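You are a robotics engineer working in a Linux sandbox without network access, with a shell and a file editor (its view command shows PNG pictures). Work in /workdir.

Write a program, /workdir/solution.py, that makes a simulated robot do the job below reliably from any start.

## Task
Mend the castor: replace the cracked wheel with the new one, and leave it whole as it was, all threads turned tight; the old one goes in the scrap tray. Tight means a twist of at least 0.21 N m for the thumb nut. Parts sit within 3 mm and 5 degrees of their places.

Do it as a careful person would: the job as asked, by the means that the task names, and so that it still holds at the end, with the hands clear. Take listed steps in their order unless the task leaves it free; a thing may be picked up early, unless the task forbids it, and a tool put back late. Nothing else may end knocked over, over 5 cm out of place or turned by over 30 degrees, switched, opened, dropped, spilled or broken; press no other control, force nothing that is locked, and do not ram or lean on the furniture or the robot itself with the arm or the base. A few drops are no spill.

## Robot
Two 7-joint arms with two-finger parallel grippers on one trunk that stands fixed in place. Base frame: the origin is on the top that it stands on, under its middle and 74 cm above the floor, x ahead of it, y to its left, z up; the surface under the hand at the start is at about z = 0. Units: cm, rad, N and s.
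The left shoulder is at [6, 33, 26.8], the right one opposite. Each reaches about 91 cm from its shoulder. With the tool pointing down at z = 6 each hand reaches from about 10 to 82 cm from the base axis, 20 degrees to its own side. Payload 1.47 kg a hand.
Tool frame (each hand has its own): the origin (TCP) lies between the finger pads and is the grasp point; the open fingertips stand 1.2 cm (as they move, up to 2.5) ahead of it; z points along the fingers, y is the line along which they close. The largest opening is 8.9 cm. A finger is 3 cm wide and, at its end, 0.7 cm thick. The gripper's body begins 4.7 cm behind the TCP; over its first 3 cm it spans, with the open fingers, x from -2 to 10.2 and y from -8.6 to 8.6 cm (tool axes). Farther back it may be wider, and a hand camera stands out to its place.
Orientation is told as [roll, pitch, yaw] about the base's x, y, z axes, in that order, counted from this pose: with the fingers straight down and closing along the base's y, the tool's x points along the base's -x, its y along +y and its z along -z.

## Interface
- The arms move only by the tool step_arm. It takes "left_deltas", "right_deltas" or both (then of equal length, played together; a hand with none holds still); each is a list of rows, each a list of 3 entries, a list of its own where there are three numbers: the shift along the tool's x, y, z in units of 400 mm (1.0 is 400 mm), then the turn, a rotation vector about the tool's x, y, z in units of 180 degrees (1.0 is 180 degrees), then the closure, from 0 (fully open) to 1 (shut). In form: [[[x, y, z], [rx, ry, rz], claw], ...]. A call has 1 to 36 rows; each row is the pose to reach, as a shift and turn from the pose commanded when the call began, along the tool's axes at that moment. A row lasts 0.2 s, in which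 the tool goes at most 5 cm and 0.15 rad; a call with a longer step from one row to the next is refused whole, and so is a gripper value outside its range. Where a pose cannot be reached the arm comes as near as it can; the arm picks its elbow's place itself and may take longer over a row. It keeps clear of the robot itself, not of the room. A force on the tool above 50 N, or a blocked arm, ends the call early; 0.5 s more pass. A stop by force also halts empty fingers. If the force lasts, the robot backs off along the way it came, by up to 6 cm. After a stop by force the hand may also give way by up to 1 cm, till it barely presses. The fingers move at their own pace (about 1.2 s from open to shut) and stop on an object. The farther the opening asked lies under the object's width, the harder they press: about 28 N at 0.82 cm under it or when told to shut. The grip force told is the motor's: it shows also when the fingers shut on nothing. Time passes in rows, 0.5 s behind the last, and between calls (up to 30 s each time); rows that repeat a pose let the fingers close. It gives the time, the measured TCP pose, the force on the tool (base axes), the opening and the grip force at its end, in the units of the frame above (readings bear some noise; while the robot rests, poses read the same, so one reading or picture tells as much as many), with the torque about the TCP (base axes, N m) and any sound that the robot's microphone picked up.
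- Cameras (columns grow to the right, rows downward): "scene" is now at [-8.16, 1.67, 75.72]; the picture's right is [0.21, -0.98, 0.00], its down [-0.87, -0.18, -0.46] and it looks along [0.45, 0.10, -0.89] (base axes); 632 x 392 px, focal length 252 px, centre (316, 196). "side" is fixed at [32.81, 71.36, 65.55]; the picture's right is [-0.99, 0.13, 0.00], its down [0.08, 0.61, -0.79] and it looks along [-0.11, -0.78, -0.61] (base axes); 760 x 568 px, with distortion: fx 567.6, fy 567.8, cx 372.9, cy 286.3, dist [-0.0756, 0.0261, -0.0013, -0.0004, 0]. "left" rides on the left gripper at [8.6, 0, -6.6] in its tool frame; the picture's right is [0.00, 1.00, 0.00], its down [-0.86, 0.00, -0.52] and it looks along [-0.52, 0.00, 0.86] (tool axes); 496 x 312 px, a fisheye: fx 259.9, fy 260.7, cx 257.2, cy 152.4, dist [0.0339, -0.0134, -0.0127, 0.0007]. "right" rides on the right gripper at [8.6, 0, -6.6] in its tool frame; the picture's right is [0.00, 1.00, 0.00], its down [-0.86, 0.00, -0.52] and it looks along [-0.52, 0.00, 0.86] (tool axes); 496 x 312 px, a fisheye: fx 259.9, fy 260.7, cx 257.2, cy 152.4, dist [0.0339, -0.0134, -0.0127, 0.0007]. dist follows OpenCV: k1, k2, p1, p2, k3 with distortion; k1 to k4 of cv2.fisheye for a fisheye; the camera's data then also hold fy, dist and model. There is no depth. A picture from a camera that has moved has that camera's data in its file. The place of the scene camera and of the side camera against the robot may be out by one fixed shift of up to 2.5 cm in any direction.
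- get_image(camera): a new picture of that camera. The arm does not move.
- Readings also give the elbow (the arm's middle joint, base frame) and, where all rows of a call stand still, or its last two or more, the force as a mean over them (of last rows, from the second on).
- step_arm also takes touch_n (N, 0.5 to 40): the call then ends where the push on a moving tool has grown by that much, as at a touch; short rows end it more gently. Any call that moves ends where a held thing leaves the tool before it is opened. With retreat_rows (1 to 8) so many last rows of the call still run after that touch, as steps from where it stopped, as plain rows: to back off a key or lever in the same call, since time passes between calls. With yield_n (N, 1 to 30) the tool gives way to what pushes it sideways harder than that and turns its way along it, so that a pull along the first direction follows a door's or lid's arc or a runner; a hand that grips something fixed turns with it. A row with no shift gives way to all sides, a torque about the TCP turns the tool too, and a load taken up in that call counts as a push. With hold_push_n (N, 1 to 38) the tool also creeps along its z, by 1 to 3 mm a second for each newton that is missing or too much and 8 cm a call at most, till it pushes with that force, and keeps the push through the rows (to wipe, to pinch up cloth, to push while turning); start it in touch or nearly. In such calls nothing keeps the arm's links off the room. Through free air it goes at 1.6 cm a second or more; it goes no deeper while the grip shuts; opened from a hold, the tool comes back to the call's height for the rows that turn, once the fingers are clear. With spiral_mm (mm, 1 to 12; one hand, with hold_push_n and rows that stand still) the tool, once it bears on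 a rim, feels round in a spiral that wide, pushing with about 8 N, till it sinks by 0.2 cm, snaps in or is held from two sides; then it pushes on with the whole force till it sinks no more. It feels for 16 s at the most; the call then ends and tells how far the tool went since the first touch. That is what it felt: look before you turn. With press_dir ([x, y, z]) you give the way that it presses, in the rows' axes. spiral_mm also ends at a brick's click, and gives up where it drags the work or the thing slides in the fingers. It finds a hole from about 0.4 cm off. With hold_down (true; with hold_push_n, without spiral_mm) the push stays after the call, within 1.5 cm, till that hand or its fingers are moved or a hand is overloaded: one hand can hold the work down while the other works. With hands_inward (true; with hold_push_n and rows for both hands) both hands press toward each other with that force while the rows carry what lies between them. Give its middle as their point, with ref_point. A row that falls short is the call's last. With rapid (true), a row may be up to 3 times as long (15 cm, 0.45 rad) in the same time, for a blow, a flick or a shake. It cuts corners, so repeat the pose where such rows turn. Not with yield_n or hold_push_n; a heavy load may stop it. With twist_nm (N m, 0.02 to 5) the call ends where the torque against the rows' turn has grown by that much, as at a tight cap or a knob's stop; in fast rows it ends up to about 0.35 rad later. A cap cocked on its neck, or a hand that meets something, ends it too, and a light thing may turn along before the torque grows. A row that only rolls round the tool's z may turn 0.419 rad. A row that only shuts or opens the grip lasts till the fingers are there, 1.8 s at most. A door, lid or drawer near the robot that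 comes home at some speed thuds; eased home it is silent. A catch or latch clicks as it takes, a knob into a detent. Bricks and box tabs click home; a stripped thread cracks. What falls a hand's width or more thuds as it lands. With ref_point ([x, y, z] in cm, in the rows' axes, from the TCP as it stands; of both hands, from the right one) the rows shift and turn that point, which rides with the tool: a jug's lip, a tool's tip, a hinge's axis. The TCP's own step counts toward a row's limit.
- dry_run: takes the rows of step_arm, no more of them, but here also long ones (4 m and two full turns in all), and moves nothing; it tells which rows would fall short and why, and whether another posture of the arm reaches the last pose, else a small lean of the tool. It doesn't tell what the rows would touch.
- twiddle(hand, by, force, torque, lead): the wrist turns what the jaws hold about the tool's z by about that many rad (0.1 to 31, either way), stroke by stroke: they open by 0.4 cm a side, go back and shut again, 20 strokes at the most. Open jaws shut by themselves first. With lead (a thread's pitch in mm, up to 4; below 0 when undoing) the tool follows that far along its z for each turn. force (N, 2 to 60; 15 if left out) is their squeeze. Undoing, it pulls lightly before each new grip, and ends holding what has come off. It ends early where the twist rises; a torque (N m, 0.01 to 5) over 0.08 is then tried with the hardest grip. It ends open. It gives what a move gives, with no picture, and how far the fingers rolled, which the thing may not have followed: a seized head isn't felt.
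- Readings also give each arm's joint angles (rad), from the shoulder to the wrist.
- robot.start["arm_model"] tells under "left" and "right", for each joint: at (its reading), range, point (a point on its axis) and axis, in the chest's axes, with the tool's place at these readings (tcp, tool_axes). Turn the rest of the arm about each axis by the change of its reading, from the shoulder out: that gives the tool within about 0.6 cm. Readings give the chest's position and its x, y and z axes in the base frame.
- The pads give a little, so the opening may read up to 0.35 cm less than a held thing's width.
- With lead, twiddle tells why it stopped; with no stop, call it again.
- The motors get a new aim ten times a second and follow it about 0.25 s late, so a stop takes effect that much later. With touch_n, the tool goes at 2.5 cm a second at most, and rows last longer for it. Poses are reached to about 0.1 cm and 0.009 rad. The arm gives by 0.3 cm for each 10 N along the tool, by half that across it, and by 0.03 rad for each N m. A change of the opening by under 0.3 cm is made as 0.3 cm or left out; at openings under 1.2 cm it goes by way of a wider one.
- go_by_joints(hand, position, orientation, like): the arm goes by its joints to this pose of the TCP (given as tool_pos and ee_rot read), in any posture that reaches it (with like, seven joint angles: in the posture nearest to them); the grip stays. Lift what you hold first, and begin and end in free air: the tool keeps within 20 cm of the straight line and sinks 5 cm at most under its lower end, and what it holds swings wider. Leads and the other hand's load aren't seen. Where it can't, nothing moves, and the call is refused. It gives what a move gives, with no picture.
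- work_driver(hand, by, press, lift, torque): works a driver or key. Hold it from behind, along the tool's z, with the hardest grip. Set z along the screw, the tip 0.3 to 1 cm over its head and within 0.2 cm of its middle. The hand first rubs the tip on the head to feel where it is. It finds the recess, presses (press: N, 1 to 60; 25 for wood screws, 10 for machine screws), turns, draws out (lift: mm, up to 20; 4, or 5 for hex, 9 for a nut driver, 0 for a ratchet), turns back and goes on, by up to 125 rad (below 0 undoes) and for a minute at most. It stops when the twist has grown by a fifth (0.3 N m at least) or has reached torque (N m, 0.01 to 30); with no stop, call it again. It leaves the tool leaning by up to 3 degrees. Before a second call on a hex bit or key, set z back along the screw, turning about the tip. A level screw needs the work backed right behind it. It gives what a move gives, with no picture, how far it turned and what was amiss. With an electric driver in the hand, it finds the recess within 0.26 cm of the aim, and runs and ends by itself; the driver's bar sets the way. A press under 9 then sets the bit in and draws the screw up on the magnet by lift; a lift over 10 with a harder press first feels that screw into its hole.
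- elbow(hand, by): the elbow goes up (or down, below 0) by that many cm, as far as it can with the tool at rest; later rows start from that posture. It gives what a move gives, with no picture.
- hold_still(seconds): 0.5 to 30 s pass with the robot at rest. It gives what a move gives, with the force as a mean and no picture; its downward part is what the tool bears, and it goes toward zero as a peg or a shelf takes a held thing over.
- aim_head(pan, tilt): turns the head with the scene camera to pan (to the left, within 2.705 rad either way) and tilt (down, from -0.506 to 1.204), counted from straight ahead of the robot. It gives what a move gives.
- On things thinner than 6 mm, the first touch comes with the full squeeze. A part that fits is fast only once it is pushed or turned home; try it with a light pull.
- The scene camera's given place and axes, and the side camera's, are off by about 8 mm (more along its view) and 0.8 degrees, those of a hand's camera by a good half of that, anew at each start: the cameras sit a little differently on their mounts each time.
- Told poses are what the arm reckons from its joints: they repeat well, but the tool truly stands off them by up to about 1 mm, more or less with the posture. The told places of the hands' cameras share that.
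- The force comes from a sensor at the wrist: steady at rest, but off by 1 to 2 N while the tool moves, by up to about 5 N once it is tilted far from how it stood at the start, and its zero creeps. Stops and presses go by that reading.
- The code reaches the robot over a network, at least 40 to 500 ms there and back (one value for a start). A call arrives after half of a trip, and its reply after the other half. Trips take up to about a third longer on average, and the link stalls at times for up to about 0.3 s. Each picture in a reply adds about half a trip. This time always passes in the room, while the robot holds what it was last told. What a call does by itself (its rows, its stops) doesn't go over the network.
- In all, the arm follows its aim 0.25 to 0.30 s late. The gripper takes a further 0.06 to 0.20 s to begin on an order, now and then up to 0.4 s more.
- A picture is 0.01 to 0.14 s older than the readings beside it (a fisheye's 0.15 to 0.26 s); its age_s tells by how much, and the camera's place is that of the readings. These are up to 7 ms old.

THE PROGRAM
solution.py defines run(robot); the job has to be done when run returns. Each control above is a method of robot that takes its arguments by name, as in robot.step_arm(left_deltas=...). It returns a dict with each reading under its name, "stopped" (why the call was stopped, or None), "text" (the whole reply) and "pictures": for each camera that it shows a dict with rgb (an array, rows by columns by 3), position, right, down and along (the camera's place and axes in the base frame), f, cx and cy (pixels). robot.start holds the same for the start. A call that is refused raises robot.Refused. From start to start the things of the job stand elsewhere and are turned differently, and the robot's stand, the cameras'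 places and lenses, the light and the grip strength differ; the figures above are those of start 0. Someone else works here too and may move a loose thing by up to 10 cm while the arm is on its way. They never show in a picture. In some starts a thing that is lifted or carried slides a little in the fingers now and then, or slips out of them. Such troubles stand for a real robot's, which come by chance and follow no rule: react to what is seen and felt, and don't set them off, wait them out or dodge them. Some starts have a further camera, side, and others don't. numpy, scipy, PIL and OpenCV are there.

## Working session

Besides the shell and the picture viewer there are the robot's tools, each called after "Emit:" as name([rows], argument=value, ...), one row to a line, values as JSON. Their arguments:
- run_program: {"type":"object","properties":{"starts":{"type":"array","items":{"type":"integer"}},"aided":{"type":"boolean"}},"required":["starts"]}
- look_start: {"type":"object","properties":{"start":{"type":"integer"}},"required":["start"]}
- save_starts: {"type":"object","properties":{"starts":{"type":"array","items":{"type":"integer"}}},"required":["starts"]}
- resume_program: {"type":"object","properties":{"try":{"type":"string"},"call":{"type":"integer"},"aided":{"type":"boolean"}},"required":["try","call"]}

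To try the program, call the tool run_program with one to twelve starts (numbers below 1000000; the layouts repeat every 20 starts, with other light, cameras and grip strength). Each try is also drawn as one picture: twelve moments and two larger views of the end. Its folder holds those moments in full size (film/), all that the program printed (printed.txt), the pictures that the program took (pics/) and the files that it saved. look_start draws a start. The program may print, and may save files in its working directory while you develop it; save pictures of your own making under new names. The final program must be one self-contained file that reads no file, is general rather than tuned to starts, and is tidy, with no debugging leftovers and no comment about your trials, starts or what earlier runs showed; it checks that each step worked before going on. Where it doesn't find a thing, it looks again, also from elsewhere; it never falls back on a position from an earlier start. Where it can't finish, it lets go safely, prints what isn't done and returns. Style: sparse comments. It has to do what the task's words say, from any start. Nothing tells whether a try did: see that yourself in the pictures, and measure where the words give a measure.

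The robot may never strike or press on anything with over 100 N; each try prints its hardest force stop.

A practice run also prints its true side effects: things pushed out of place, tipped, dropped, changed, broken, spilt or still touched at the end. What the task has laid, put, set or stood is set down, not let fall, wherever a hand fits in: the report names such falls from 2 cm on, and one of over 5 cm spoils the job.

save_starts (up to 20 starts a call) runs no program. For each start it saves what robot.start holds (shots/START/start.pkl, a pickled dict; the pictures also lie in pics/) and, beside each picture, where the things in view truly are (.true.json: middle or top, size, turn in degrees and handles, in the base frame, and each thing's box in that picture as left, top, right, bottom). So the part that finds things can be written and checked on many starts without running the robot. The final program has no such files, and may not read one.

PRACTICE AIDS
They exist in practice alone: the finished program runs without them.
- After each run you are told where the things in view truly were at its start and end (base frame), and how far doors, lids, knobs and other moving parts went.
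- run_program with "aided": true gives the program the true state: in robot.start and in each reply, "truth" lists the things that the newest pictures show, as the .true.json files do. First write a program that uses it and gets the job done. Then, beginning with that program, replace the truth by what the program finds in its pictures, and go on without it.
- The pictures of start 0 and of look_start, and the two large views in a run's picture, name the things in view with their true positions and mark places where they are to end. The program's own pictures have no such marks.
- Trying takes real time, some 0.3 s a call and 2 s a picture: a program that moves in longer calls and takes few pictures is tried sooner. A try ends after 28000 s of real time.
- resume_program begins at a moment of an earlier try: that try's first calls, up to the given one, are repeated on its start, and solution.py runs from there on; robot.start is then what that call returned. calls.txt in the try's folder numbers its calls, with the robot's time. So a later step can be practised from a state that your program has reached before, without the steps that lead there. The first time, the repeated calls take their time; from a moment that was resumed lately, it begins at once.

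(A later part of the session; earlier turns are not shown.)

Emit:
run_program(starts=[124,204,147,152,151,3004,3024,3019,3039,3007,3018,3012])

```text
start 124: the program ran to its end; ended at 13 s after 5 calls; force stops 0; side effects: none; picture: runs/046_start124/film.png
truly, at the start (base frame, cm): new wheel middle [32.2, -22.6, 1.8], turned -144.0 degrees; thread guard middle [32.9, 10.1, 9.6], turned -90.0 degrees; thumb nut middle [32.9, 10.1, 10.9], turned -90.0 degrees; axle cap middle [32.9, 10.1, 12.8], turned -90.0 degrees; cracked wheel middle [32.9, 10.1, 7.2], turned -90.0 degrees; castor scrap top [32.9, 40.1, 0.4], turned -90.0 degrees; leaflet middle [59.3, -2.4, 13.3], turned -82.0 degrees; scrap tray middle [32.9, 40.1, 2.0], turned -90.0 degrees
truly, at the end (base frame, cm): new wheel middle [32.2, -22.6, 1.8], turned -144.0 degrees; thread guard middle [32.9, 10.1, 9.6], turned -90.0 degrees; thumb nut middle [32.9, 10.1, 10.9], turned -90.0 degrees; axle cap middle [32.9, 10.1, 12.8], turned -90.0 degrees; cracked wheel middle [32.9, 10.1, 7.2], turned -90.0 degrees; castor scrap top [32.9, 40.1, 0.4], turned -90.0 degrees; scrap tray middle [32.9, 40.1, 2.0], turned -90.0 degrees
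[46. -2. 33.] 5 [ 0.18 -0.24 -0.01  0.52 -0.02  1.31 -2.9 ] [ 0.27 -0.61  0.    2.15  0.    1.6  -0.  ] False

start 204: the program ran to its end; ended at 13 s after 5 calls; force stops 0; side effects: none; picture: runs/046_start204/film.png
truly, at the start (base frame, cm): new wheel middle [32.3, -22.6, 1.8], turned -144.0 degrees; thread guard middle [32.9, 10.1, 9.6], turned -90.0 degrees; thumb nut middle [32.9, 10.1, 10.9], turned -90.0 degrees; axle cap middle [32.9, 10.1, 12.8], turned -90.0 degrees; cracked wheel middle [32.9, 10.1, 7.2], turned -90.0 degrees; castor scrap top [32.9, 40.1, 0.4], turned -90.0 degrees; leaflet middle [59.3, -2.3, 13.3], turned -82.0 degrees; scrap tray middle [32.9, 40.1, 2.0], turned -90.0 degrees
truly, at the end (base frame, cm): new wheel middle [32.3, -22.6, 1.8], turned -144.0 degrees; thread guard middle [32.9, 10.1, 9.6], turned -90.0 degrees; thumb nut middle [32.9, 10.1, 10.9], turned -90.0 degrees; axle cap middle [32.9, 10.1, 12.8], turned -90.0 degrees; cracked wheel middle [32.9, 10.1, 7.2], turned -90.0 degrees; castor scrap top [32.9, 40.1, 0.4], turned -90.0 degrees; scrap tray middle [32.9, 40.1, 2.0], turned -90.0 degrees
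[46. -8. 39.] 5 [ 0.17 -0.25 -0.    0.56 -0.02  1.3  -2.9 ] [ 0.27 -0.61  0.01  2.15  0.    1.6  -0.01] False

start 147: the program ran to its end; ended at 15 s after 6 calls; force stops 0; side effects: none; picture: runs/046_start147/film.png
truly, at the start (base frame, cm): new wheel middle [16.1, -6.6, 1.8], turned 82.0 degrees; thread guard middle [27.9, 5.1, 9.6], turned -90.0 degrees; thumb nut middle [27.9, 5.1, 10.9], turned -90.0 degrees; axle cap middle [27.9, 5.1, 12.8], turned -90.0 degrees; cracked wheel middle [27.9, 5.1, 7.2], turned -90.0 degrees; castor scrap top [27.9, 35.1, 0.4], turned -90.0 degrees; scrap tray middle [27.9, 35.1, 2.0], turned -90.0 degrees; leaflet middle [51.1, -5.3, 13.3], turned -90.0 degrees
truly, at the end (base frame, cm): new wheel middle [16.1, -6.6, 1.8], turned 82.0 degrees; thread guard middle [27.9, 5.1, 9.6], turned -90.0 degrees; thumb nut middle [27.9, 5.1, 10.9], turned -90.0 degrees; axle cap middle [27.9, 5.1, 12.8], turned -90.0 degrees; cracked wheel middle [27.9, 5.1, 7.2], turned -90.0 degrees; castor scrap top [27.9, 35.1, 0.4], turned -90.0 degrees; scrap tray middle [27.9, 35.1, 2.0], turned -90.0 degrees
[39. -2. 41.] 6 [ 0.18 -0.22 -0.01  0.48 -0.02  1.34 -2.9 ] [ 0.29 -0.61 -0.01  2.14 -0.    1.61  0.  ] False

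start 152: the program ran to its end; ended at 14 s after 5 calls; force stops 0; side effects: none; picture: runs/046_start152/film.png
truly, at the start (base frame, cm): new wheel middle [28.1, -27.6, 1.8], turned 8.0 degrees; thread guard middle [22.9, -4.9, 9.6], turned -90.0 degrees; thumb nut middle [22.9, -4.9, 10.9], turned -90.0 degrees; axle cap middle [22.9, -4.9, 12.8], turned -90.0 degrees; cracked wheel middle [22.9, -4.9, 7.2], turned -90.0 degrees; castor scrap top [22.9, 25.1, 0.4], turned -90.0 degrees; leaflet middle [52.2, -21.2, 13.3], turned -94.0 degrees; scrap tray middle [22.9, 25.1, 2.0], turned -90.0 degrees
truly, at the end (base frame, cm): new wheel middle [28.1, -27.6, 1.8], turned 8.0 degrees; thread guard middle [22.9, -4.9, 9.6], turned -90.0 degrees; thumb nut middle [22.9, -4.9, 10.9], turned -90.0 degrees; axle cap middle [22.9, -4.9, 12.8], turned -90.0 degrees; cracked wheel middle [22.9, -4.9, 7.2], turned -90.0 degrees; castor scrap top [22.9, 25.1, 0.4], turned -90.0 degrees; scrap tray middle [22.9, 25.1, 2.0], turned -90.0 degrees
[ 42. -25.  37.] 5 [ 0.18 -0.22 -0.01  0.5  -0.02  1.33 -2.9 ] [ 0.25 -0.61  0.02  2.15  0.01  1.6  -0.02] False

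start 151: the program ran to its end; ended at 13 s after 5 calls; force stops 0; side effects: none; picture: runs/046_start151/film.png
truly, at the start (base frame, cm): new wheel middle [21.4, -26.7, 1.8], turned 51.0 degrees; thread guard middle [27.9, -9.9, 9.6], turned -90.0 degrees; thumb nut middle [27.9, -9.9, 10.9], turned -90.0 degrees; axle cap middle [27.9, -9.9, 12.8], turned -90.0 degrees; cracked wheel middle [27.9, -9.9, 7.2], turned -90.0 degrees; castor scrap top [27.9, 20.1, 0.4], turned -90.0 degrees; leaflet middle [55.5, -27.0, 13.3], turned -91.0 degrees
truly, at the end (base frame, cm): new wheel middle [21.4, -26.7, 1.8], turned 51.0 degrees; thread guard middle [27.9, -9.9, 9.6], turned -90.0 degrees; thumb nut middle [27.9, -9.9, 10.9], turned -90.0 degrees; axle cap middle [27.9, -9.9, 12.8], turned -90.0 degrees; cracked wheel middle [27.9, -9.9, 7.2], turned -90.0 degrees; castor scrap top [27.9, 20.1, 0.4], turned -90.0 degrees; scrap tray middle [27.9, 20.1, 2.0], turned -90.0 degrees
[ 38. -27.  32.] 5 [ 0.18 -0.26  0.    0.56 -0.03  1.29 -2.89] [ 0.26 -0.61  0.02  2.15  0.01  1.61 -0.01] False

start 3004: the program ran to its end; ended at 13 s after 6 calls; force stops 0; side effects: none; picture: runs/046_start3004/film.png
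truly, at the start (base frame, cm): new wheel middle [32.3, -22.6, 1.8], turned -144.0 degrees; thread guard middle [32.9, 10.1, 9.6], turned -90.0 degrees; thumb nut middle [32.9, 10.1, 10.9], turned -90.0 degrees; axle cap middle [32.9, 10.1, 12.8], turned -90.0 degrees; cracked wheel middle [32.9, 10.1, 7.2], turned -90.0 degrees; castor scrap top [32.9, 40.1, 0.4], turned -90.0 degrees; scrap tray middle [32.9, 40.1, 2.0], turned -90.0 degrees; leaflet middle [59.3, -2.3, 13.3], turned -82.0 degrees
truly, at the end (base frame, cm): new wheel middle [32.3, -22.6, 1.8], turned -144.0 degrees; thread guard middle [32.9, 10.1, 9.6], turned -90.0 degrees; thumb nut middle [32.9, 10.1, 10.9], turned -90.0 degrees; axle cap middle [32.9, 10.1, 12.8], turned -90.0 degrees; cracked wheel middle [32.9, 10.1, 7.2], turned -90.0 degrees; castor scrap top [32.9, 40.1, 0.4], turned -90.0 degrees; scrap tray middle [32.9, 40.1, 2.0], turned -90.0 degrees
[32. -5. 38.] 6 [ 0.18 -0.25 -0.01  0.55 -0.01  1.3  -2.89] [ 0.26 -0.61  0.01  2.15  0.    1.6  -0.  ] False

start 3024: the program ran to its end; ended at 15 s after 6 calls; force stops 0; side effects: none; picture: runs/046_start3024/film.png
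truly, at the start (base frame, cm): new wheel middle [32.2, -22.6, 1.8], turned -144.0 degrees; thread guard middle [32.9, 10.1, 9.6], turned -90.0 degrees; thumb nut middle [32.9, 10.1, 10.9], turned -90.0 degrees; axle cap middle [32.9, 10.1, 12.8], turned -90.0 degrees; cracked wheel middle [32.9, 10.1, 7.2], turned -90.0 degrees; castor scrap top [32.9, 40.1, 0.4], turned -90.0 degrees; scrap tray middle [32.9, 40.1, 2.0], turned -90.0 degrees; leaflet middle [59.3, -2.4, 13.3], turned -82.0 degrees
truly, at the end (base frame, cm): new wheel middle [32.2, -22.6, 1.8], turned -144.0 degrees; thread guard middle [32.9, 10.1, 9.6], turned -90.0 degrees; thumb nut middle [32.9, 10.1, 10.9], turned -90.0 degrees; axle cap middle [32.9, 10.1, 12.8], turned -90.0 degrees; cracked wheel middle [32.9, 10.1, 7.2], turned -90.0 degrees; castor scrap top [32.9, 40.1, 0.4], turned -90.0 degrees; scrap tray middle [32.9, 40.1, 2.0], turned -90.0 degrees
[32. -4. 39.] 6 [ 0.17 -0.25 -0.01  0.56 -0.01  1.3  -2.9 ] [ 0.26 -0.61  0.01  2.14  0.01  1.61 -0.01] False

start 3019: the program ran to its end; ended at 14 s after 6 calls; force stops 0; side effects: none; picture: runs/046_start3019/film.png
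truly, at the start (base frame, cm): new wheel middle [28.4, -5.8, 1.8], turned -103.0 degrees; thread guard middle [22.9, 10.1, 9.6], turned -90.0 degrees; thumb nut middle [22.9, 10.1, 10.9], turned -90.0 degrees; axle cap middle [22.9, 10.1, 12.8], turned -90.0 degrees; cracked wheel middle [22.9, 10.1, 7.2], turned -90.0 degrees; castor scrap top [22.9, 40.1, 0.4], turned -90.0 degrees; leaflet middle [49.4, -2.5, 13.3], turned -84.0 degrees; scrap tray middle [22.9, 40.1, 2.0], turned -90.0 degrees
truly, at the end (base frame, cm): new wheel middle [28.4, -5.8, 1.8], turned -103.0 degrees; thread guard middle [22.9, 10.1, 9.6], turned -90.0 degrees; thumb nut middle [22.9, 10.1, 10.9], turned -90.0 degrees; axle cap middle [22.9, 10.1, 12.8], turned -90.0 degrees; cracked wheel middle [22.9, 10.1, 7.2], turned -90.0 degrees; castor scrap top [22.9, 40.1, 0.4], turned -90.0 degrees; scrap tray middle [22.9, 40.1, 2.0], turned -90.0 degrees; leaflet middle [49.4, -2.5, 13.3], turned -84.0 degrees
[39.  4. 33.] 6 [ 0.18 -0.24 -0.    0.53 -0.03  1.31 -2.89] [ 0.25 -0.61  0.02  2.15  0.01  1.6  -0.01] False

start 3039: the program ran to its end; ended at 16 s after 6 calls; force stops 0; side effects: none; picture: runs/046_start3039/film.png
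truly, at the start (base frame, cm): new wheel middle [28.4, -5.8, 1.8], turned -103.0 degrees; thread guard middle [22.9, 10.1, 9.6], turned -90.0 degrees; thumb nut middle [22.9, 10.1, 10.9], turned -90.0 degrees; axle cap middle [22.9, 10.1, 12.8], turned -90.0 degrees; cracked wheel middle [22.9, 10.1, 7.2], turned -90.0 degrees; castor scrap top [22.9, 40.1, 0.4], turned -90.0 degrees; leaflet middle [49.4, -2.5, 13.3], turned -84.0 degrees; scrap tray middle [22.9, 40.1, 2.0], turned -90.0 degrees
truly, at the end (base frame, cm): new wheel middle [28.4, -5.8, 1.8], turned -103.0 degrees; thread guard middle [22.9, 10.1, 9.6], turned -90.0 degrees; thumb nut middle [22.9, 10.1, 10.9], turned -90.0 degrees; axle cap middle [22.9, 10.1, 12.8], turned -90.0 degrees; cracked wheel middle [22.9, 10.1, 7.2], turned -90.0 degrees; castor scrap top [22.9, 40.1, 0.4], turned -90.0 degrees; scrap tray middle [22.9, 40.1, 2.0], turned -90.0 degrees; leaflet middle [49.4, -2.5, 13.3], turned -84.0 degrees
[32.  4. 39.] 6 [ 0.17 -0.22 -0.    0.49 -0.01  1.33 -2.9 ] [ 0.26 -0.61  0.01  2.15  0.01  1.6  -0.01] False

start 3007: the program ran to its end; ended at 12 s after 6 calls; force stops 0; side effects: none; picture: runs/046_start3007/film.png
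truly, at the start (base frame, cm): new wheel middle [16.1, -6.6, 1.8], turned 82.0 degrees; thread guard middle [27.9, 5.1, 9.6], turned -90.0 degrees; thumb nut middle [27.9, 5.1, 10.9], turned -90.0 degrees; axle cap middle [27.9, 5.1, 12.8], turned -90.0 degrees; cracked wheel middle [27.9, 5.1, 7.2], turned -90.0 degrees; castor scrap top [27.9, 35.1, 0.4], turned -90.0 degrees; leaflet middle [51.1, -5.3, 13.3], turned -90.0 degrees; scrap tray middle [27.9, 35.1, 2.0], turned -90.0 degrees
truly, at the end (base frame, cm): new wheel middle [16.1, -6.6, 1.8], turned 82.0 degrees; thread guard middle [27.9, 5.1, 9.6], turned -90.0 degrees; thumb nut middle [27.9, 5.1, 10.9], turned -90.0 degrees; axle cap middle [27.9, 5.1, 12.8], turned -90.0 degrees; cracked wheel middle [27.9, 5.1, 7.2], turned -90.0 degrees; castor scrap top [27.9, 35.1, 0.4], turned -90.0 degrees; scrap tray middle [27.9, 35.1, 2.0], turned -90.0 degrees
[51. -2. 31.] 6 [ 0.16 -0.24  0.    0.54 -0.02  1.31 -2.89] [ 0.27 -0.61  0.01  2.15  0.    1.6  -0.  ] False

start 3018: the program ran to its end; ended at 14 s after 6 calls; force stops 0; side effects: none; picture: runs/046_start3018/film.png
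truly, at the start (base frame, cm): new wheel middle [32.2, -25.8, 1.8], turned -115.0 degrees; thread guard middle [27.9, -9.9, 9.6], turned -90.0 degrees; thumb nut middle [27.9, -9.9, 10.9], turned -90.0 degrees; axle cap middle [27.9, -9.9, 12.8], turned -90.0 degrees; cracked wheel middle [27.9, -9.9, 7.2], turned -90.0 degrees; castor scrap top [27.9, 20.1, 0.4], turned -90.0 degrees; scrap tray middle [27.9, 20.1, 2.0], turned -90.0 degrees; leaflet middle [52.5, -16.5, 13.3], turned -92.0 degrees
truly, at the end (base frame, cm): new wheel middle [32.2, -25.8, 1.8], turned -115.0 degrees; thread guard middle [27.9, -9.9, 9.6], turned -90.0 degrees; thumb nut middle [27.9, -9.9, 10.9], turned -90.0 degrees; axle cap middle [27.9, -9.9, 12.8], turned -90.0 degrees; cracked wheel middle [27.9, -9.9, 7.2], turned -90.0 degrees; castor scrap top [27.9, 20.1, 0.4], turned -90.0 degrees; scrap tray middle [27.9, 20.1, 2.0], turned -90.0 degrees
[ 33. -22.  42.] 6 [ 0.17 -0.23 -0.    0.51 -0.02  1.32 -2.89] [ 0.26 -0.61  0.01  2.15  0.    1.6  -0.  ] False

start 3012: the program ran to its end; ended at 15 s after 6 calls; force stops 0; side effects: none; picture: runs/046_start3012/film.png
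truly, at the start (base frame, cm): new wheel middle [28.1, -27.6, 1.8], turned 8.0 degrees; thread guard middle [22.9, -4.9, 9.6], turned -90.0 degrees; thumb nut middle [22.9, -4.9, 10.9], turned -90.0 degrees; axle cap middle [22.9, -4.9, 12.8], turned -90.0 degrees; cracked wheel middle [22.9, -4.9, 7.2], turned -90.0 degrees; castor scrap top [22.9, 25.1, 0.4], turned -90.0 degrees; scrap tray middle [22.9, 25.1, 2.0], turned -90.0 degrees; leaflet middle [52.2, -21.2, 13.3], turned -94.0 degrees
truly, at the end (base frame, cm): new wheel middle [28.1, -27.6, 1.8], turned 8.0 degrees; thread guard middle [22.9, -4.9, 9.6], turned -90.0 degrees; thumb nut middle [22.9, -4.9, 10.9], turned -90.0 degrees; axle cap middle [22.9, -4.9, 12.8], turned -90.0 degrees; cracked wheel middle [22.9, -4.9, 7.2], turned -90.0 degrees; castor scrap top [22.9, 25.1, 0.4], turned -90.0 degrees; scrap tray middle [22.9, 25.1, 2.0], turned -90.0 degrees
[ 36. -16.  42.] 6 [ 0.19 -0.22 -0.01  0.49 -0.03  1.33 -2.89] [ 0.26 -0.61  0.01  2.15  0.01  1.6  -0.01] False
```

```bash
cd /workdir; cat dev/build.sh; wc -l dev/*.py | tail -40; ls runs | tail -15
```

```text
#!/bin/sh
cd /workdir
cat dev/head.py dev/motion.py dev/vision.py dev/bench.py dev/job.py > dev/clean.py
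if [ "$1" = final ]; then cp dev/clean.py solution.py; else cat dev/clean.py dev/log.py $1 > solution.py; fi
python3 -m py_compile solution.py && wc -l solution.py
    64 dev/base.py
   135 dev/bench.py
    14 dev/benches.py
    24 dev/cam.py
  1403 dev/clean.py
    47 dev/col1.py
    17 dev/drops.py
    20 dev/ex1.py
    21 dev/ex10.py
    19 dev/ex11.py
    17 dev/ex12.py
     9 dev/ex13.py
    25 dev/ex14.py
    25 dev/ex15.py
    13 dev/ex16.py
    17 dev/ex17.py
    24 dev/ex19.py
    21 dev/ex2.py
    19 dev/ex20.py
    16 dev/ex21.py
    23 dev/ex22.py
     8 dev/ex23.py
    17 dev/ex3.py
    27 dev/ex4.py
    36 dev/ex5.py
    40 dev/ex6.py
    10 dev/ex7.py
    40 dev/ex8.py
    31 dev/ex9.py
    46 dev/head.py
    15 dev/held.py
   662 dev/job.py
    61 dev/log.py
    11 dev/mont.py
   264 dev/motion.py
    14 dev/moved.py
    16 dev/off.py
   296 dev/vision.py
  3567 total
044_start130
044_start135
044_start137
046_start124
046_start147
046_start151
046_start152
046_start204
046_start3004
046_start3007
046_start3012
046_start3018
046_start3019
046_start3024
046_start3039
```

```bash
cd /workdir; cat dev/job.py
```

```text
SURVEY = (((42, 28), 40, 1.0), ((30, 8), 40, 0.0), ((28, -18), 40, 0.0), ((36, -4), 40, 2.6))
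SECOND_SURVEY = (((45, -18), 34, 2.0), ((24, -20), 34, 1.2), ((26, 2), 34, 1.0), ((50, 12), 34, 0.0), ((40, 42), 34, 2.4))
MIDDLE = np.array([38.0, 0.0])
WRISTS = np.arange(-13, 14) * np.pi / 16
TILTS = (0, 0.25, 0.5, 0.72, 0.95, -0.3, -0.55)
FLAT_TILT, BACK_TILT, SLIGHT_TILT = 0.78, -0.6, -0.36
LOOKS = {CAP: cap_look, NUT: nut_look, GUARD: guard_look, WHEEL: wheel_look, OLD_WHEEL: wheel_look}
SURE = {CAP: 0.58, NUT: 0.58, GUARD: 0.42, WHEEL: 0.55, OLD_WHEEL: 0.55}


class Job:
    def __init__(self, robot):
        self.robot, self.arm = robot, Arm(robot)
        self.eye = self.bench = self.axle = self.yaw = None
        self.strokes, self.astray, self.missed = 0, {}, []

    # Moving

    def way_to(self, goal):
        """A clear way on which the hand spins only while upright, so that the wrist does not turn over."""
        arm = self.arm
        corners = [arm.pose, arm.unwound(goal)]
        spin = corners[1][3] - corners[0][3] - wrap(bearing(goal) - bearing(arm.pos))
        if abs(spin) > 0.3 and max(abs(arm.tilt), abs(goal[4])) > 0.1 and not arm.holding:
            place, yaw = (arm.pos, arm.yaw) if abs(arm.tilt) <= abs(goal[4]) else (goal, corners[1][3] - spin)
            corners[1:1] = at(place, place[2], yaw), at(place, place[2], yaw + spin)
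        return self.bench.route(corners, arm.span, arm.holding)

    def passable(self, way):
        return self.bench.off_walls(way) and self.arm.reaches(way)

    def best_way(self, goal):
        arm = self.arm
        ways = self.bench.carrying_routes(arm.pose, arm.unwound(goal), arm.holding)[:5] if arm.holding else []
        way = next(filter(self.passable, ways), None)
        return self.way_to(goal) if way is None else way

    def go_home(self):
        """Ends with a move by the joints, which undoes a cramped or twisted posture."""
        arm = self.arm
        with suppress(Cramped):
            arm.follow(self.way_to(HOME) if self.bench else [at(arm.pos, max(arm.pos[2], HOME[2]), arm.yaw), arm.unwound(HOME)])
        with suppress(Cramped):
            arm.height(HOME[2])
        arm.straighten()

    def travel(self, goal, rest=2):
        arm = self.arm
        with suppress(Cramped):
            arm.follow(self.best_way(goal), rest=rest)
            if arm.holding or not arm.askew:
                return
        self.go_home()
        arm.follow(self.best_way(goal), rest=rest)

    def reaches(self, poses):
        return self.passable([*self.way_to(raised(poses[0], 3)), *map(self.arm.unwound, poses)])

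    def choose(self, plans):
        """The cheapest of some (cost, poses) that the arm gets through."""
        for _ in range(min(len(plans), 40)):
            plans.sort(key=lambda plan: plan[0])
            poses = plans.pop(0)[1]
            if self.reaches(poses):
                return poses
            plans = [(cost + 1.5 * (len(other) == len(poses) and np.abs((other[-1] - poses[-1])[3:] * [1, 4]).sum() < 0.7), other)
                     for cost, other in plans]
        raise Cramped('a place is out of reach')

    # Looking

    def survey(self, stations):
        arm, views = self.arm, []
        self.go_home()
        for station in stations:
            arm.go(at(*station, 0.3), rest=2)
            views.append(arm.view())
        return views

    def calibrate(self, axle):
        views = []
        self.arm.go(at(axle, 36, easy_yaw(axle) + 0.8))
        for wrist, z in ((0.8, 26), (2.36, 17.5), (0.79, 17.5), (-0.79, 17.5), (-2.36, 17.5), (-0.6, 23)):
            self.arm.go(at(axle, z, easy_yaw(axle) + wrist), rest=2)
            views.append(self.arm.view())
        self.axle, misfit = self.eye.calibrate(views, axle)
        if misfit > 0.8 or np.linalg.norm(self.axle - axle) > 2.5:
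            raise Trouble('the axle is not clearly seen')

    def look_round(self):
        self.arm.last = park_right(self.robot)
        views = []
        for stations in (SURVEY, SECOND_SURVEY):
            views += self.survey(stations)
            eye = self.eye = self.eye or Eye(views)
            if self.axle is None:
                axle, score = eye.find(views, castor_look, MIDDLE, 45, 0.4)
                if score < 0.25:
                    continue
                self.calibrate(axle)
            wheel, wheel_score = eye.find(views, wheel_look, MIDDLE, 55, 0.4,
                                          allowed=lambda cells: np.linalg.norm(cells - self.axle, axis=-1) > 10)
            tray, turn, tray_score = eye.find_tray(views, MIDDLE, 55)
            if wheel_score > 0.6 and tray_score > 0.4:
                self.bench = Bench(eye, views, self.axle, wheel, tray, turn)
                self.yaw = self.axle_yaw()
                return self.feel_axle()
        raise Trouble('the castor, the new wheel or the tray is not to be seen')

    def axle_yaw(self):
        """The yaw for work on the axle that keeps the hand farthest from tall things."""
        def cost(wrist):
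            pose = at(self.axle, 16.5, easy_yaw(self.axle) + wrist)
            return abs(wrist + 0.6) - min(self.bench.hand_room([pose], GUARD.width), 9)
        return easy_yaw(self.axle) + min(WRISTS, key=cost)

    def views_round(self, place, z):
        """Views of a place from four sides, or from as near it as the arm gets."""
        self.arm.set_gap(FULL_GAP)
        inward, views = (MIDDLE - place) / max(np.linalg.norm(MIDDLE - place), 1), []
        wrists = np.array([-2.36, -0.79, 0.79, 2.36]) * (1 if self.arm.wrist < 0 else -1)
        for over in place + np.outer((0, 6, 12, 20), inward):
            for wrist in wrists:
                pose = at(over, z, easy_yaw(over) + wrist)
                way = self.way_to(pose)
                if within_reach(way[-1]) and self.passable(way):
                    self.travel(pose)
                    views.append(self.arm.view())
            if len(views) > 2:
                break
        return views

    def sweep(self, views, part, centre, half, step, floors, tried=(), look=None):
        """The likeliest place of a part, the height of its underside there, and a score."""
        hits = [(*self.eye.find(views, look or LOOKS[part], centre, half, step, floor,
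                                lambda cells: self.bench.likely(part, cells, floor, tried)), floor) for floor in floors]
        place, score, floor = max(hits, key=lambda hit: hit[1])
        return place, floor, score

    def confirm(self, part, place, floor, tried):
        """From near by: a part's place, the height of its underside and, of a wheel, its axis; or None."""
        if part in WHEELS:
            middle, axis, score = self.eye.find_wheel(self.views_round(place, floor + 17), np.r_[place, floor + RIM_HEIGHT])
            buried = middle[2] + 1 < self.bench.surface(middle[None, :2], -0.6, part)[0] < TALL
            return (middle[:2], middle[2] - part.height / 2, axis) if score > SURE[part] and not buried else None
        place, floor, score = self.sweep(self.views_round(place, floor + 11), part, place, 2.5, 0.12,
                                         floor + np.arange(-8, 9) * 0.3, tried)
        return (place, floor, UP) if score > SURE[part] else None

    def locate(self, part, tried):
        """Looks for a part round where it last was and then everywhere, and checks each find."""
        last = self.astray[part]
        for stations in (None, SURVEY, SECOND_SURVEY):
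            views = self.survey(stations) if stations else self.views_round(last, 22)
            for _ in range(3):
                place, floor, score = self.sweep(views, part, *((MIDDLE, 58, 0.3) if stations else (last, 32, 0.25)),
                                                 (0.0, 2.2, 7.5, 10.1, part.lands), tried, red_look if part in WHEELS else None)
                if score < 0.7 * SURE[part]:
                    break
                if found := self.confirm(part, place, floor, tried):
                    return found
                tried.append(place)
        raise Trouble(f'the {part.name} is not to be found')

    # Taking up and setting down

    def grips(self, part, place, floor=0.0, axis=UP, centre=False):
        """The best pose to take a part with; to centre it, after one across that, if there is room."""
        plans, yaws = [], easy_yaw(place) + WRISTS
        leans, cants = np.transpose([slant(axis, yaw) for yaw in yaws])
        costs = 0.1 * np.abs(WRISTS + 0.6) + 5 * cants
        costs += sum(3 * np.cos(yaws - pose[3]) ** 4 for pose in self.missed if np.linalg.norm(pose[:2] - place) < 5)
        for tilt in TILTS:
            poses = [grip_pose(part, place, floor, yaw, tilt, lean) for yaw, lean in zip(yaws, leans)]
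            rooms = [min(self.bench.hand_room([pose, backed(pose, 2.5), backed(pose, 5)], part.opening, part, bold=True), 2.0)
                     if within_reach(pose) and cant < 0.25 and -0.65 < tilt - lean < 1.15 and self.bench.off_walls([pose]) else -9
                     for pose, lean, cant in zip(poses, leans, cants)]
            for k, pose in enumerate(poses):
                cost = costs[k] + 2 * (tilt != 0) + (tilt - leans[k]) ** 2
                if rooms[k] > -2.5:
                    plans.append((cost - rooms[k] - 2 * min(rooms[k] - 0.3, 0), [pose]))
                for first in (k - 8, k + 8) if centre and tilt == 0 else ():
                    if 0 <= first < len(poses) and (room := min(rooms[min(k, first):max(k, first) + 1])) > 0.5:
                        plans.append((cost + 0.05 * abs(WRISTS[first]) - room - 1.6, [poses[first], pose]))
        return self.choose(plans)

    def grasp(self, part, pose):
        """Lowers the open fingers round a part and shuts them; tells whether it is between them."""
        arm = self.arm
        if arm.go(pose, step=0.5, touch=7):
            return False
        arm.settle(pose, within=0.06)
        return arm.shut(part)

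    def approach(self, part, pose, over=0.0):
        """Brings the open fingers near a grip, by feel where the way is not known to be clear; tells whether it worked."""
        arm, near = self.arm, backed(pose, 5.5)
        arm.set_gap(part.opening)
        self.travel(raised(near, over))
        if arm.pos[2] > near[2] + 0.5 and arm.go(near, step=1.0, rest=2, touch=5):
            self.missed.append(pose)
            arm.height(arm.pos[2] + 3)
            return False
        return True

    def pick(self, part):
        """Takes a part that stands on the table."""
        arm = self.arm
        for _ in range(4):
            place = self.bench.places[part]
            poses = self.grips(part, place, centre=part is not OLD_WHEEL)
            if not self.approach(part, poses[0]):
                continue
            seen, _, score = self.sweep([arm.view()], part, place, 3, 0.08, [0.0])
            if score < 0.65:
                seen, _, score = self.sweep(self.views_round(place, 10), part, place, 3, 0.08, [0.0])
                if score >= 0.58 and not self.approach(part, poses[0]):
                    continue
            if score < 0.58:
                break
            self.bench.places[part] = seen
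            if np.linalg.norm(seen - place) > 1.2:
                continue
            for pose in poses + np.r_[seen - place, 0, 0, 0]:
                if arm.holding:
                    arm.open(part.opening)
                    arm.go(raised(pose, 0.4))
                if not self.grasp(part, pose):
                    self.missed.append(pose)
                    break
            if arm.holding:
                del self.bench.places[part]
                return
            arm.open(part.opening)
        raise Astray(f'the {part.name} is not as it was left')

    def set_down(self, part, place, floor=0.0):
        """Stands the held part on a place; tells whether it touched down at the height that its grip leads to expect."""
        arm = self.arm
        tilt = arm.tilt * (abs(arm.tilt) > 0.1)
        poses = [grip_pose(part, place, floor, easy_yaw(place) + wrist, tilt) for wrist in WRISTS]
        pose, = self.choose([(abs(arm.unwound(pose)[3] - arm.yaw) - 2 * min(self.bench.hand_room([pose], part.opening, part), 2.5),
                              [pose]) for pose in poses if within_reach(pose)])
        self.travel(raised(pose, 1.5), rest=0)
        if not arm.go(raised(pose, -0.9), step=0.15, touch=2.5):
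            raise Trouble(f'the {part.name} met no table')
        excess = arm.pos[2] - pose[2]
        arm.open(part.opening)
        self.bench.places[part] = np.array(place)
        arm.height(arm.pos[2] + 4, step=1.5)
        return -0.1 < excess < 0.35

    def let_go(self, gap):
        """Opens the fingers, once what they hold has been lowered onto whatever is below."""
        arm = self.arm
        if arm.holding:
            with suppress(Trouble):
                arm.height(0.0, step=0.2, touch=3)
        arm.open(gap)

    # Getting back a part that has fallen or been moved

    def grab(self, part, place, floor, axis=UP):
        """Takes a part however it lies; tells whether it came."""
        arm = self.arm
        pose, = self.grips(part, place, floor, axis)
        if not self.approach(part, pose, 4 * (part.radius > 4)):
            return False
        with suppress(Cramped):
            if arm.go(pose, step=0.3, touch=4):
                arm.nudge(UP * 0.2)
        stuck = not arm.shut(part, any_way=True) or arm.go(backed(arm.pose, 2.5), step=0.4, touch=10)
        if not stuck and np.linalg.norm(place - self.axle) < part.radius:
            stuck = arm.height(max(arm.pos[2], STUD_TOP + part.grip + 0.8), step=0.4, touch=12)
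        if stuck:
            self.missed.append(pose)
            arm.open(part.opening)
            arm.go(backed(arm.pose, 4), step=1.5, touch=10)
        return not stuck

    def tilting_place(self, part, near, tilt):
        """A place with room to tilt the hand this far, in the plane of the arm."""
        plans = []
        for place, crowding in self.bench.roomy_spots(part, near, 150):
            poses = [grip_pose(part, place, 0.0, easy_yaw(place), angle) for angle in (0.0, tilt)]
            room = min(self.bench.hand_room(poses, part.opening, part), 5)
            if room > 1.5 and all(map(within_reach, poses)):
                cramp = max(42 + 6 * tilt - np.linalg.norm(place - SHOULDER), 0)
                plans.append((0.06 * np.linalg.norm(place - near) + crowding + 0.3 * cramp - 0.5 * room, poses))
        return self.choose(plans)[0][:2]

    def inspect(self, part, place):
        """Where a small part lies on the table and which way its top points, or None."""
        views = self.views_round(place, 4.0)
        place, _, score = self.sweep(views, part, place, 5, 0.1, (-0.3, 0.0, 0.3, part.radius - part.height / 2))
        place, axis, fit = self.eye.find_pose(views, part, place)
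        return (place, axis) if score > 0.7 * SURE[part] and fit > 2.2 else None

    def turn_part(self, part, place, axis):
< truncated lines 302-308 >
...p_pose(part, place, -0.1, yaw, first)
        if abs(wrist) < 0.45 and self.bench.hand_room([take], part.opening, part) > 0.5 and self.reaches([take]):
            spot = self.tilting_place(part, place, second)
        else:
            spot, take, second = self.tilting_place(part, place, first), grip_pose(part, place, -0.1, yaw), 0.0
        arm.set_gap(part.opening)
        self.travel(at(place, 6, yaw), rest=0)
        arm.go(raised(take, 3), rest=1)
        if arm.go(take, step=0.2, touch=3):
            arm.nudge(UP * 0.2)
        if not arm.shut(part, any_way=True):
            spot = place
        else:
            arm.follow([raised(arm.pose, 2), at(place, 5, arm.yaw)], step=1.5)
            self.travel(at(spot, 5, easy_yaw(spot)), rest=0)
            arm.go(at(spot - second * heading(easy_yaw(spot)), 4.6, easy_yaw(spot), second))
            arm.height(1.2, step=0.15, touch=2.5)
        arm.open(part.opening)
        arm.follow([raised(arm.pose, 4), at(arm.pos, 7, arm.yaw)], step=1.5)
        return spot

    def stand_up(self, part, spot):
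        """Turns a small part on the open table until its top is up."""
        for _ in range(12):
            found = self.inspect(part, spot)
            if found is None:
                raise Astray(f'the {part.name} has rolled away')
            self.bench.places[part], axis = found
            if axis[2] > 0.9:
                return
            spot = self.bench.places[part] = self.turn_part(part, *found)
        raise Trouble(f'the {part.name} does not stand up')

    def level(self, part, skew):
        """Carries a wheel that hangs askew to a roomy place, and tilts the hand there to set it down flat."""
        arm = self.arm
        arm.holding = dangling(part)
        spot = self.tilting_place(part, arm.pos[:2], skew)
        self.travel(at(arm.pos, arm.pos[2], arm.yaw), rest=0)
        self.travel(at(spot, 12, easy_yaw(spot)), rest=0)
        arm.go(raised(grip_pose(part, spot, 0.0, easy_yaw(spot), skew), 6))
        arm.holding = part
        self.set_down(part, spot)
        return self.bench.places.pop(part)

    def recover_wheel(self, part, place, floor, axis):
        """Takes a wheel by its hub or, if that is underneath, by its tyre; tells whether it is ready to be carried on."""
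        if axis[2] > 0.98 and floor < 0.5 and self.bench.surface(place[None], part.radius - 0.5, part)[0] == 0:
            self.bench.places[part] = place
            return True
        if axis[2] < -0.3 and part is WHEEL:
            raise Trouble('the new wheel lies upside down')
        held, axis = (UPTURNED, -axis) if axis[2] < -0.3 else (part, axis)
        if not self.grab(held, place, floor, axis):
            return False
        skew = self.arm.tilt - slant(axis, self.arm.yaw)[0]
        if part is OLD_WHEEL and max(abs(skew), abs(skew - self.arm.tilt)) < 0.33:
            return True
        self.astray[part] = self.level(held, skew)
        return False

    def recover_small(self, part, place, floor):
        """Leaves a part upright on the open table; tells whether that worked."""
        surface = self.bench.surface(place[None], part.radius, part)[0]
        if surface == 0 and floor < 0.7:
            found = self.inspect(part, place)
            if found and found[1][2] > 0.9:
                self.bench.places[part] = found[0]
                return True
            place, floor = found[0] if found else place, 0.0
        elif floor < surface + 0.7 < PLATE_HEIGHT + 1:
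            floor = self.bench.surface(place[None], 1.0, part)[0]
        spot = self.tilting_place(part, place, SLIGHT_TILT)
        if not self.grab(part, place, max(floor, 0.0)):
            return False
        self.arm.holding = dangling(part)
        self.set_down(part, spot)
        self.stand_up(part, spot)
        return True

    def retrieve(self, part):
        """Leaves a lost part at a known place on the table, or in the fingers."""
        tried = []
        for attempt in range(9):
            place, floor, axis = self.locate(part, tried)
            if np.linalg.norm(place - self.axle) < 0.6 and abs(floor - part.lands) < 0.7:
                done = self.grab(part, self.axle, part.lands)
            elif part in WHEELS:
                done = self.recover_wheel(part, place, floor, axis)
            else:
                done = self.recover_small(part, place, floor)
            if done:
                return
            if attempt % 3 == 2 and part not in WHEELS and not self.inspect(part, place):
                tried.append(place)
        raise Trouble(f'the {part.name} could not be taken')

    # Taking apart

    def on_axle(self, z, yaw=None):
        return at(self.axle, z, self.yaw if yaw is None else yaw)

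    def grip_on_axle(self, part, yaw=None):
        self.arm.set_gap(part.opening)
        self.travel(self.on_axle(17.5, yaw))
        if not self.grasp(part, self.on_axle(part.seat + part.grip, yaw)):
            raise Astray(f'the {part.name} is not on the axle')

    def feel_axle(self):
        """Shut on the fixed cap, the fingers draw the hand onto the axle along their line."""
        arm = self.arm
        for yaw in (self.yaw - np.copysign(np.pi / 2, wrap(self.yaw - easy_yaw(self.axle))), self.yaw):
            self.grip_on_axle(CAP, yaw)
            arm.nudge()
            line = arm.rot[:2, 1]
            self.axle = self.axle + line * ((arm.pos[:2] - self.axle) @ line)
            arm.open(CAP.opening)

    def pull_cap(self):
        arm = self.arm
        for _ in range(22):
            arm.nudge(UP * 0.1)
            if arm.heard('pop') or arm.pos[2] > CAP.seat + CAP.grip + 0.8:
                arm.nudge()
                return
        raise Trouble('the cap does not come off')

    def held_fast(self):
        """A light pull on the part in the fingers; if it is loose, it stays lifted a little."""
        arm, z = self.arm, self.arm.pos[2]
        for count in range(1, 9):
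            arm.nudge(UP * 0.12)
            if arm.force[2] < arm.idle_force - 3:
                arm.nudge(UP * -0.12 * count)
                return True
            if arm.pos[2] > z + 0.35:
                break
        return False

    def regrip_nut(self, wrist, z):
        arm = self.arm
        arm.open(NUT.opening)
        arm.play(arm.roll_rows(arm.wrist - wrist))
        arm.settle(self.on_axle(z, arm.yaw))
        if not arm.shut(NUT):
            raise Astray('the nut is not between the fingers')

    def unscrew(self):
        arm, z = self.arm, NUT.seat + NUT.grip
        self.grip_on_axle(NUT, easy_yaw(self.axle) - 2.7)
        for stroke in range(1, 13):
            self.strokes = max(self.strokes, stroke)
            angle = WRIST_LIMIT - arm.wrist
            rise = angle / (2 * np.pi) * PITCH
            arm.play(arm.roll_rows(-angle, -rise))
            if arm.stopped:
                raise Trouble('the nut does not turn')
            if not self.held_fast() and self.lift_off(NUT):
                return
            z = min(z + rise, NUT.lands + NUT.grip)
            self.regrip_nut(-WRIST_LIMIT, z)
        raise Trouble('the nut does not come off')

    def lift_off(self, part):
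        """Lifts the held part clear of the stud; tells whether it came."""
        return not self.arm.go(self.on_axle(STUD_TOP + part.grip + 0.8, self.arm.yaw), step=0.4, touch=12)

    def take_off(self, part):
        if part is NUT:
            self.unscrew()
        else:
            self.grip_on_axle(part)
            if part is CAP:
                self.pull_cap()
            if not self.lift_off(part):
                raise Trouble(f'the {part.name} does not come off')
        self.bench.fitted.discard(part)

    def take(self, part):
        """Gets a part into the fingers from wherever it is."""
        if part in self.astray:
            self.retrieve(part)
            del self.astray[part]
        if part in self.bench.places:
            self.pick(part)
        elif not self.arm.holding:
            self.take_off(part)

    def carry(self, part, deliver):
        """Takes a part and delivers it, until that has worked."""
        for _ in range(9):
            try:
                self.take(part)
                if deliver():
                    return
                print(f'Trying again: the {part.name} needs a fresh grip.')
            except (Astray, Cramped) as trouble:
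                print(f'Trying again: {trouble}.')
                self.bench.places.pop(part, None)
                self.bench.fitted.discard(part)
                self.astray[part] = self.arm.pos[:2]
                self.let_go(part.opening)
        raise Trouble(f'the {part.name} could not be brought to its place')

    def park(self, part):
        def deliver():
            if not self.set_down(part, place):
                self.stand_up(part, place)
            return True
        place = self.bench.free_spot(part, self.yaw)
        self.carry(part, deliver)

    def find_tray(self, empty=True):
        bench, arm = self.bench, self.arm
        self.travel(at(bench.tray, 28, easy_yaw(bench.tray) - 0.6, 0.3))
        views = [arm.view()]
        tray, turn, score = self.eye.find_tray(views, bench.tray, 13, empty)
        for stations in (SURVEY, SECOND_SURVEY):
            if score < 0.35:
                views = self.survey(stations)
                tray, turn, score = self.eye.find_tray(views, bench.tray, 25, empty)
        if score < 0.35:
            raise Trouble('the tray is not to be found')
        bench.tray, bench.tray_turn = tray, turn
        return views

    def scrap(self):
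        def deliver():
            self.set_down(self.arm.holding, self.bench.tray, TRAY_FLOOR)
            views = self.find_tray(empty=False)
            if self.eye.find(views, red_look, self.bench.tray, 3, 0.2, TRAY_FLOOR)[1] < 0.9:
                raise Astray('the cracked wheel is not in the tray')
            return True
        self.find_tray()
        self.carry(OLD_WHEEL, deliver)

    # Putting together

    def slide_on(self, part):
        """Lowers the held part over the stud; tells whether it came to rest where it should, else lifts it off."""
        arm, over, goal = self.arm, self.on_axle(STUD_TOP + part.grip + 1.2), part.lands + part.grip
        self.travel(over, rest=0)
        arm.go(over)
        arm.settle(over)
        for _ in range(4):
            if not arm.go(at(arm.pos, goal - 0.6, self.yaw), step=0.15, touch=3):
                break
            if arm.pos[2] >= goal + 0.45:
                arm.play([arm.row()] * 4, hold_push_n=8, spiral_mm=5)
            if arm.pos[2] < goal - 0.5:  # the fingers have slid down over it
                arm.open(part.opening)
                arm.settle(self.on_axle(goal))
                if not arm.shut(part):
                    raise Astray(f'the {part.name} is not on the axle')
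            if arm.pos[2] < goal + 0.45:
                return True
        if not self.lift_off(part):
            raise Astray(f'the {part.name} sticks on the axle')
        return False

    def fit(self, part, fasten=lambda: True):
        """Puts a part on the axle and fastens it; where that fails, it is set down and taken up afresh."""
        def deliver():
            if abs(self.arm.tilt) < 0.1 and self.slide_on(part):
                self.bench.fitted.add(part)
                self.arm.open(part.opening)
                if fasten():
                    return True
                self.take_off(part)
            spot = self.bench.free_spot(part, self.yaw)
            self.set_down(part, spot)
            if part not in WHEELS:
                self.stand_up(part, spot)
            return False
        self.carry(part, deliver)
        self.arm.height(18, step=1.5)

    def screw_nut(self):
        """Tells whether the nut took the thread and got tight down on the guard."""
        arm, z, home, threaded = self.arm, NUT.lands + NUT.grip, NUT.seat + NUT.grip, False
        for stroke in range(14):
            self.regrip_nut(WRIST_LIMIT, z)
            step = 0.25 if stroke < self.strokes - 1 else 0.05
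            while arm.wrist > 0.1 - WRIST_LIMIT:
                angle, wrist = min(arm.wrist + WRIST_LIMIT, 35 * step), arm.wrist
                arm.play(arm.roll_rows(angle, angle / (2 * np.pi) * PITCH, step), twist_nm=0.14)
                z -= (wrist - arm.wrist) / (2 * np.pi) * PITCH
                if arm.stopped and self.tighten():
                    arm.open(NUT.opening)
                    return z < home + 0.3
            z = max(z, home - 0.1)
            threaded = threaded or self.held_fast()
            if stroke == 3 and not threaded:
                break
        arm.open(NUT.opening)
        return False

    def tighten(self):
        """Turns on in small steps; tells whether the twist has reached its mark."""
        arm = self.arm
        for _ in range(30):
            if arm.wrist < -WRIST_LIMIT - 0.1:
                break
            arm.nudge(turn=0.025)
            if arm.twist > TIGHT:
                return True
        return False

    def press_cap(self):
        """Presses the cap with the shut fingertips, unless it sits askew; tells whether it snapped on."""
        arm, top = self.arm, CAP.lands + CAP.height + tip_reach(0)
        arm.height(17.5, step=1.5)
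        arm.shut()
        arm.settle(self.on_axle(17))
        if arm.go(self.on_axle(top - 0.7), step=0.1, touch=2.5) and arm.pos[2] < top + 0.15:
            for _ in range(26):
                arm.nudge(np.r_[np.clip(self.axle - arm.pos[:2], -0.1, 0.1), -0.1])
                if arm.heard('snap') or np.linalg.norm(arm.force) > 42:
                    break
        snapped = arm.heard('snap')
        arm.height(18, step=1)
        return snapped

    def clear_away(self):
        arm = self.arm
        self.let_go(min(arm.gap + 2.5, FULL_GAP))
        try:
            arm.go(backed(arm.pose, 5))
            arm.height(max(arm.pos[2], 34))
        except Cramped:
            self.go_home()


def run(robot):
    job = Job(robot)
    steps = [('find the castor', job.look_round),
             ('pull off the cap', lambda: job.park(CAP)),
             ('undo the nut', lambda: job.park(NUT)),
             ('take off the guard', lambda: job.park(GUARD)),
             ('put the cracked wheel in the tray', job.scrap),
             ('fit the new wheel', lambda: job.fit(WHEEL)),
             ('fit the guard', lambda: job.fit(GUARD)),
             ('tighten the nut', lambda: job.fit(NUT, job.screw_nut)),
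             ('press on the cap', lambda: job.fit(CAP, job.press_cap))]
    try:
        while steps:
            steps[0][1]()
            steps.pop(0)
        print('The castor is mended.')
    except (Trouble, robot.Refused) as trouble:
        print(f'Stopped: {trouble}. Not done: {"; ".join(name for name, _ in steps)}.')
    try:
        job.clear_away()
    except (Trouble, robot.Refused) as trouble:
        print(f'The hand may not be clear: {trouble}.')
```

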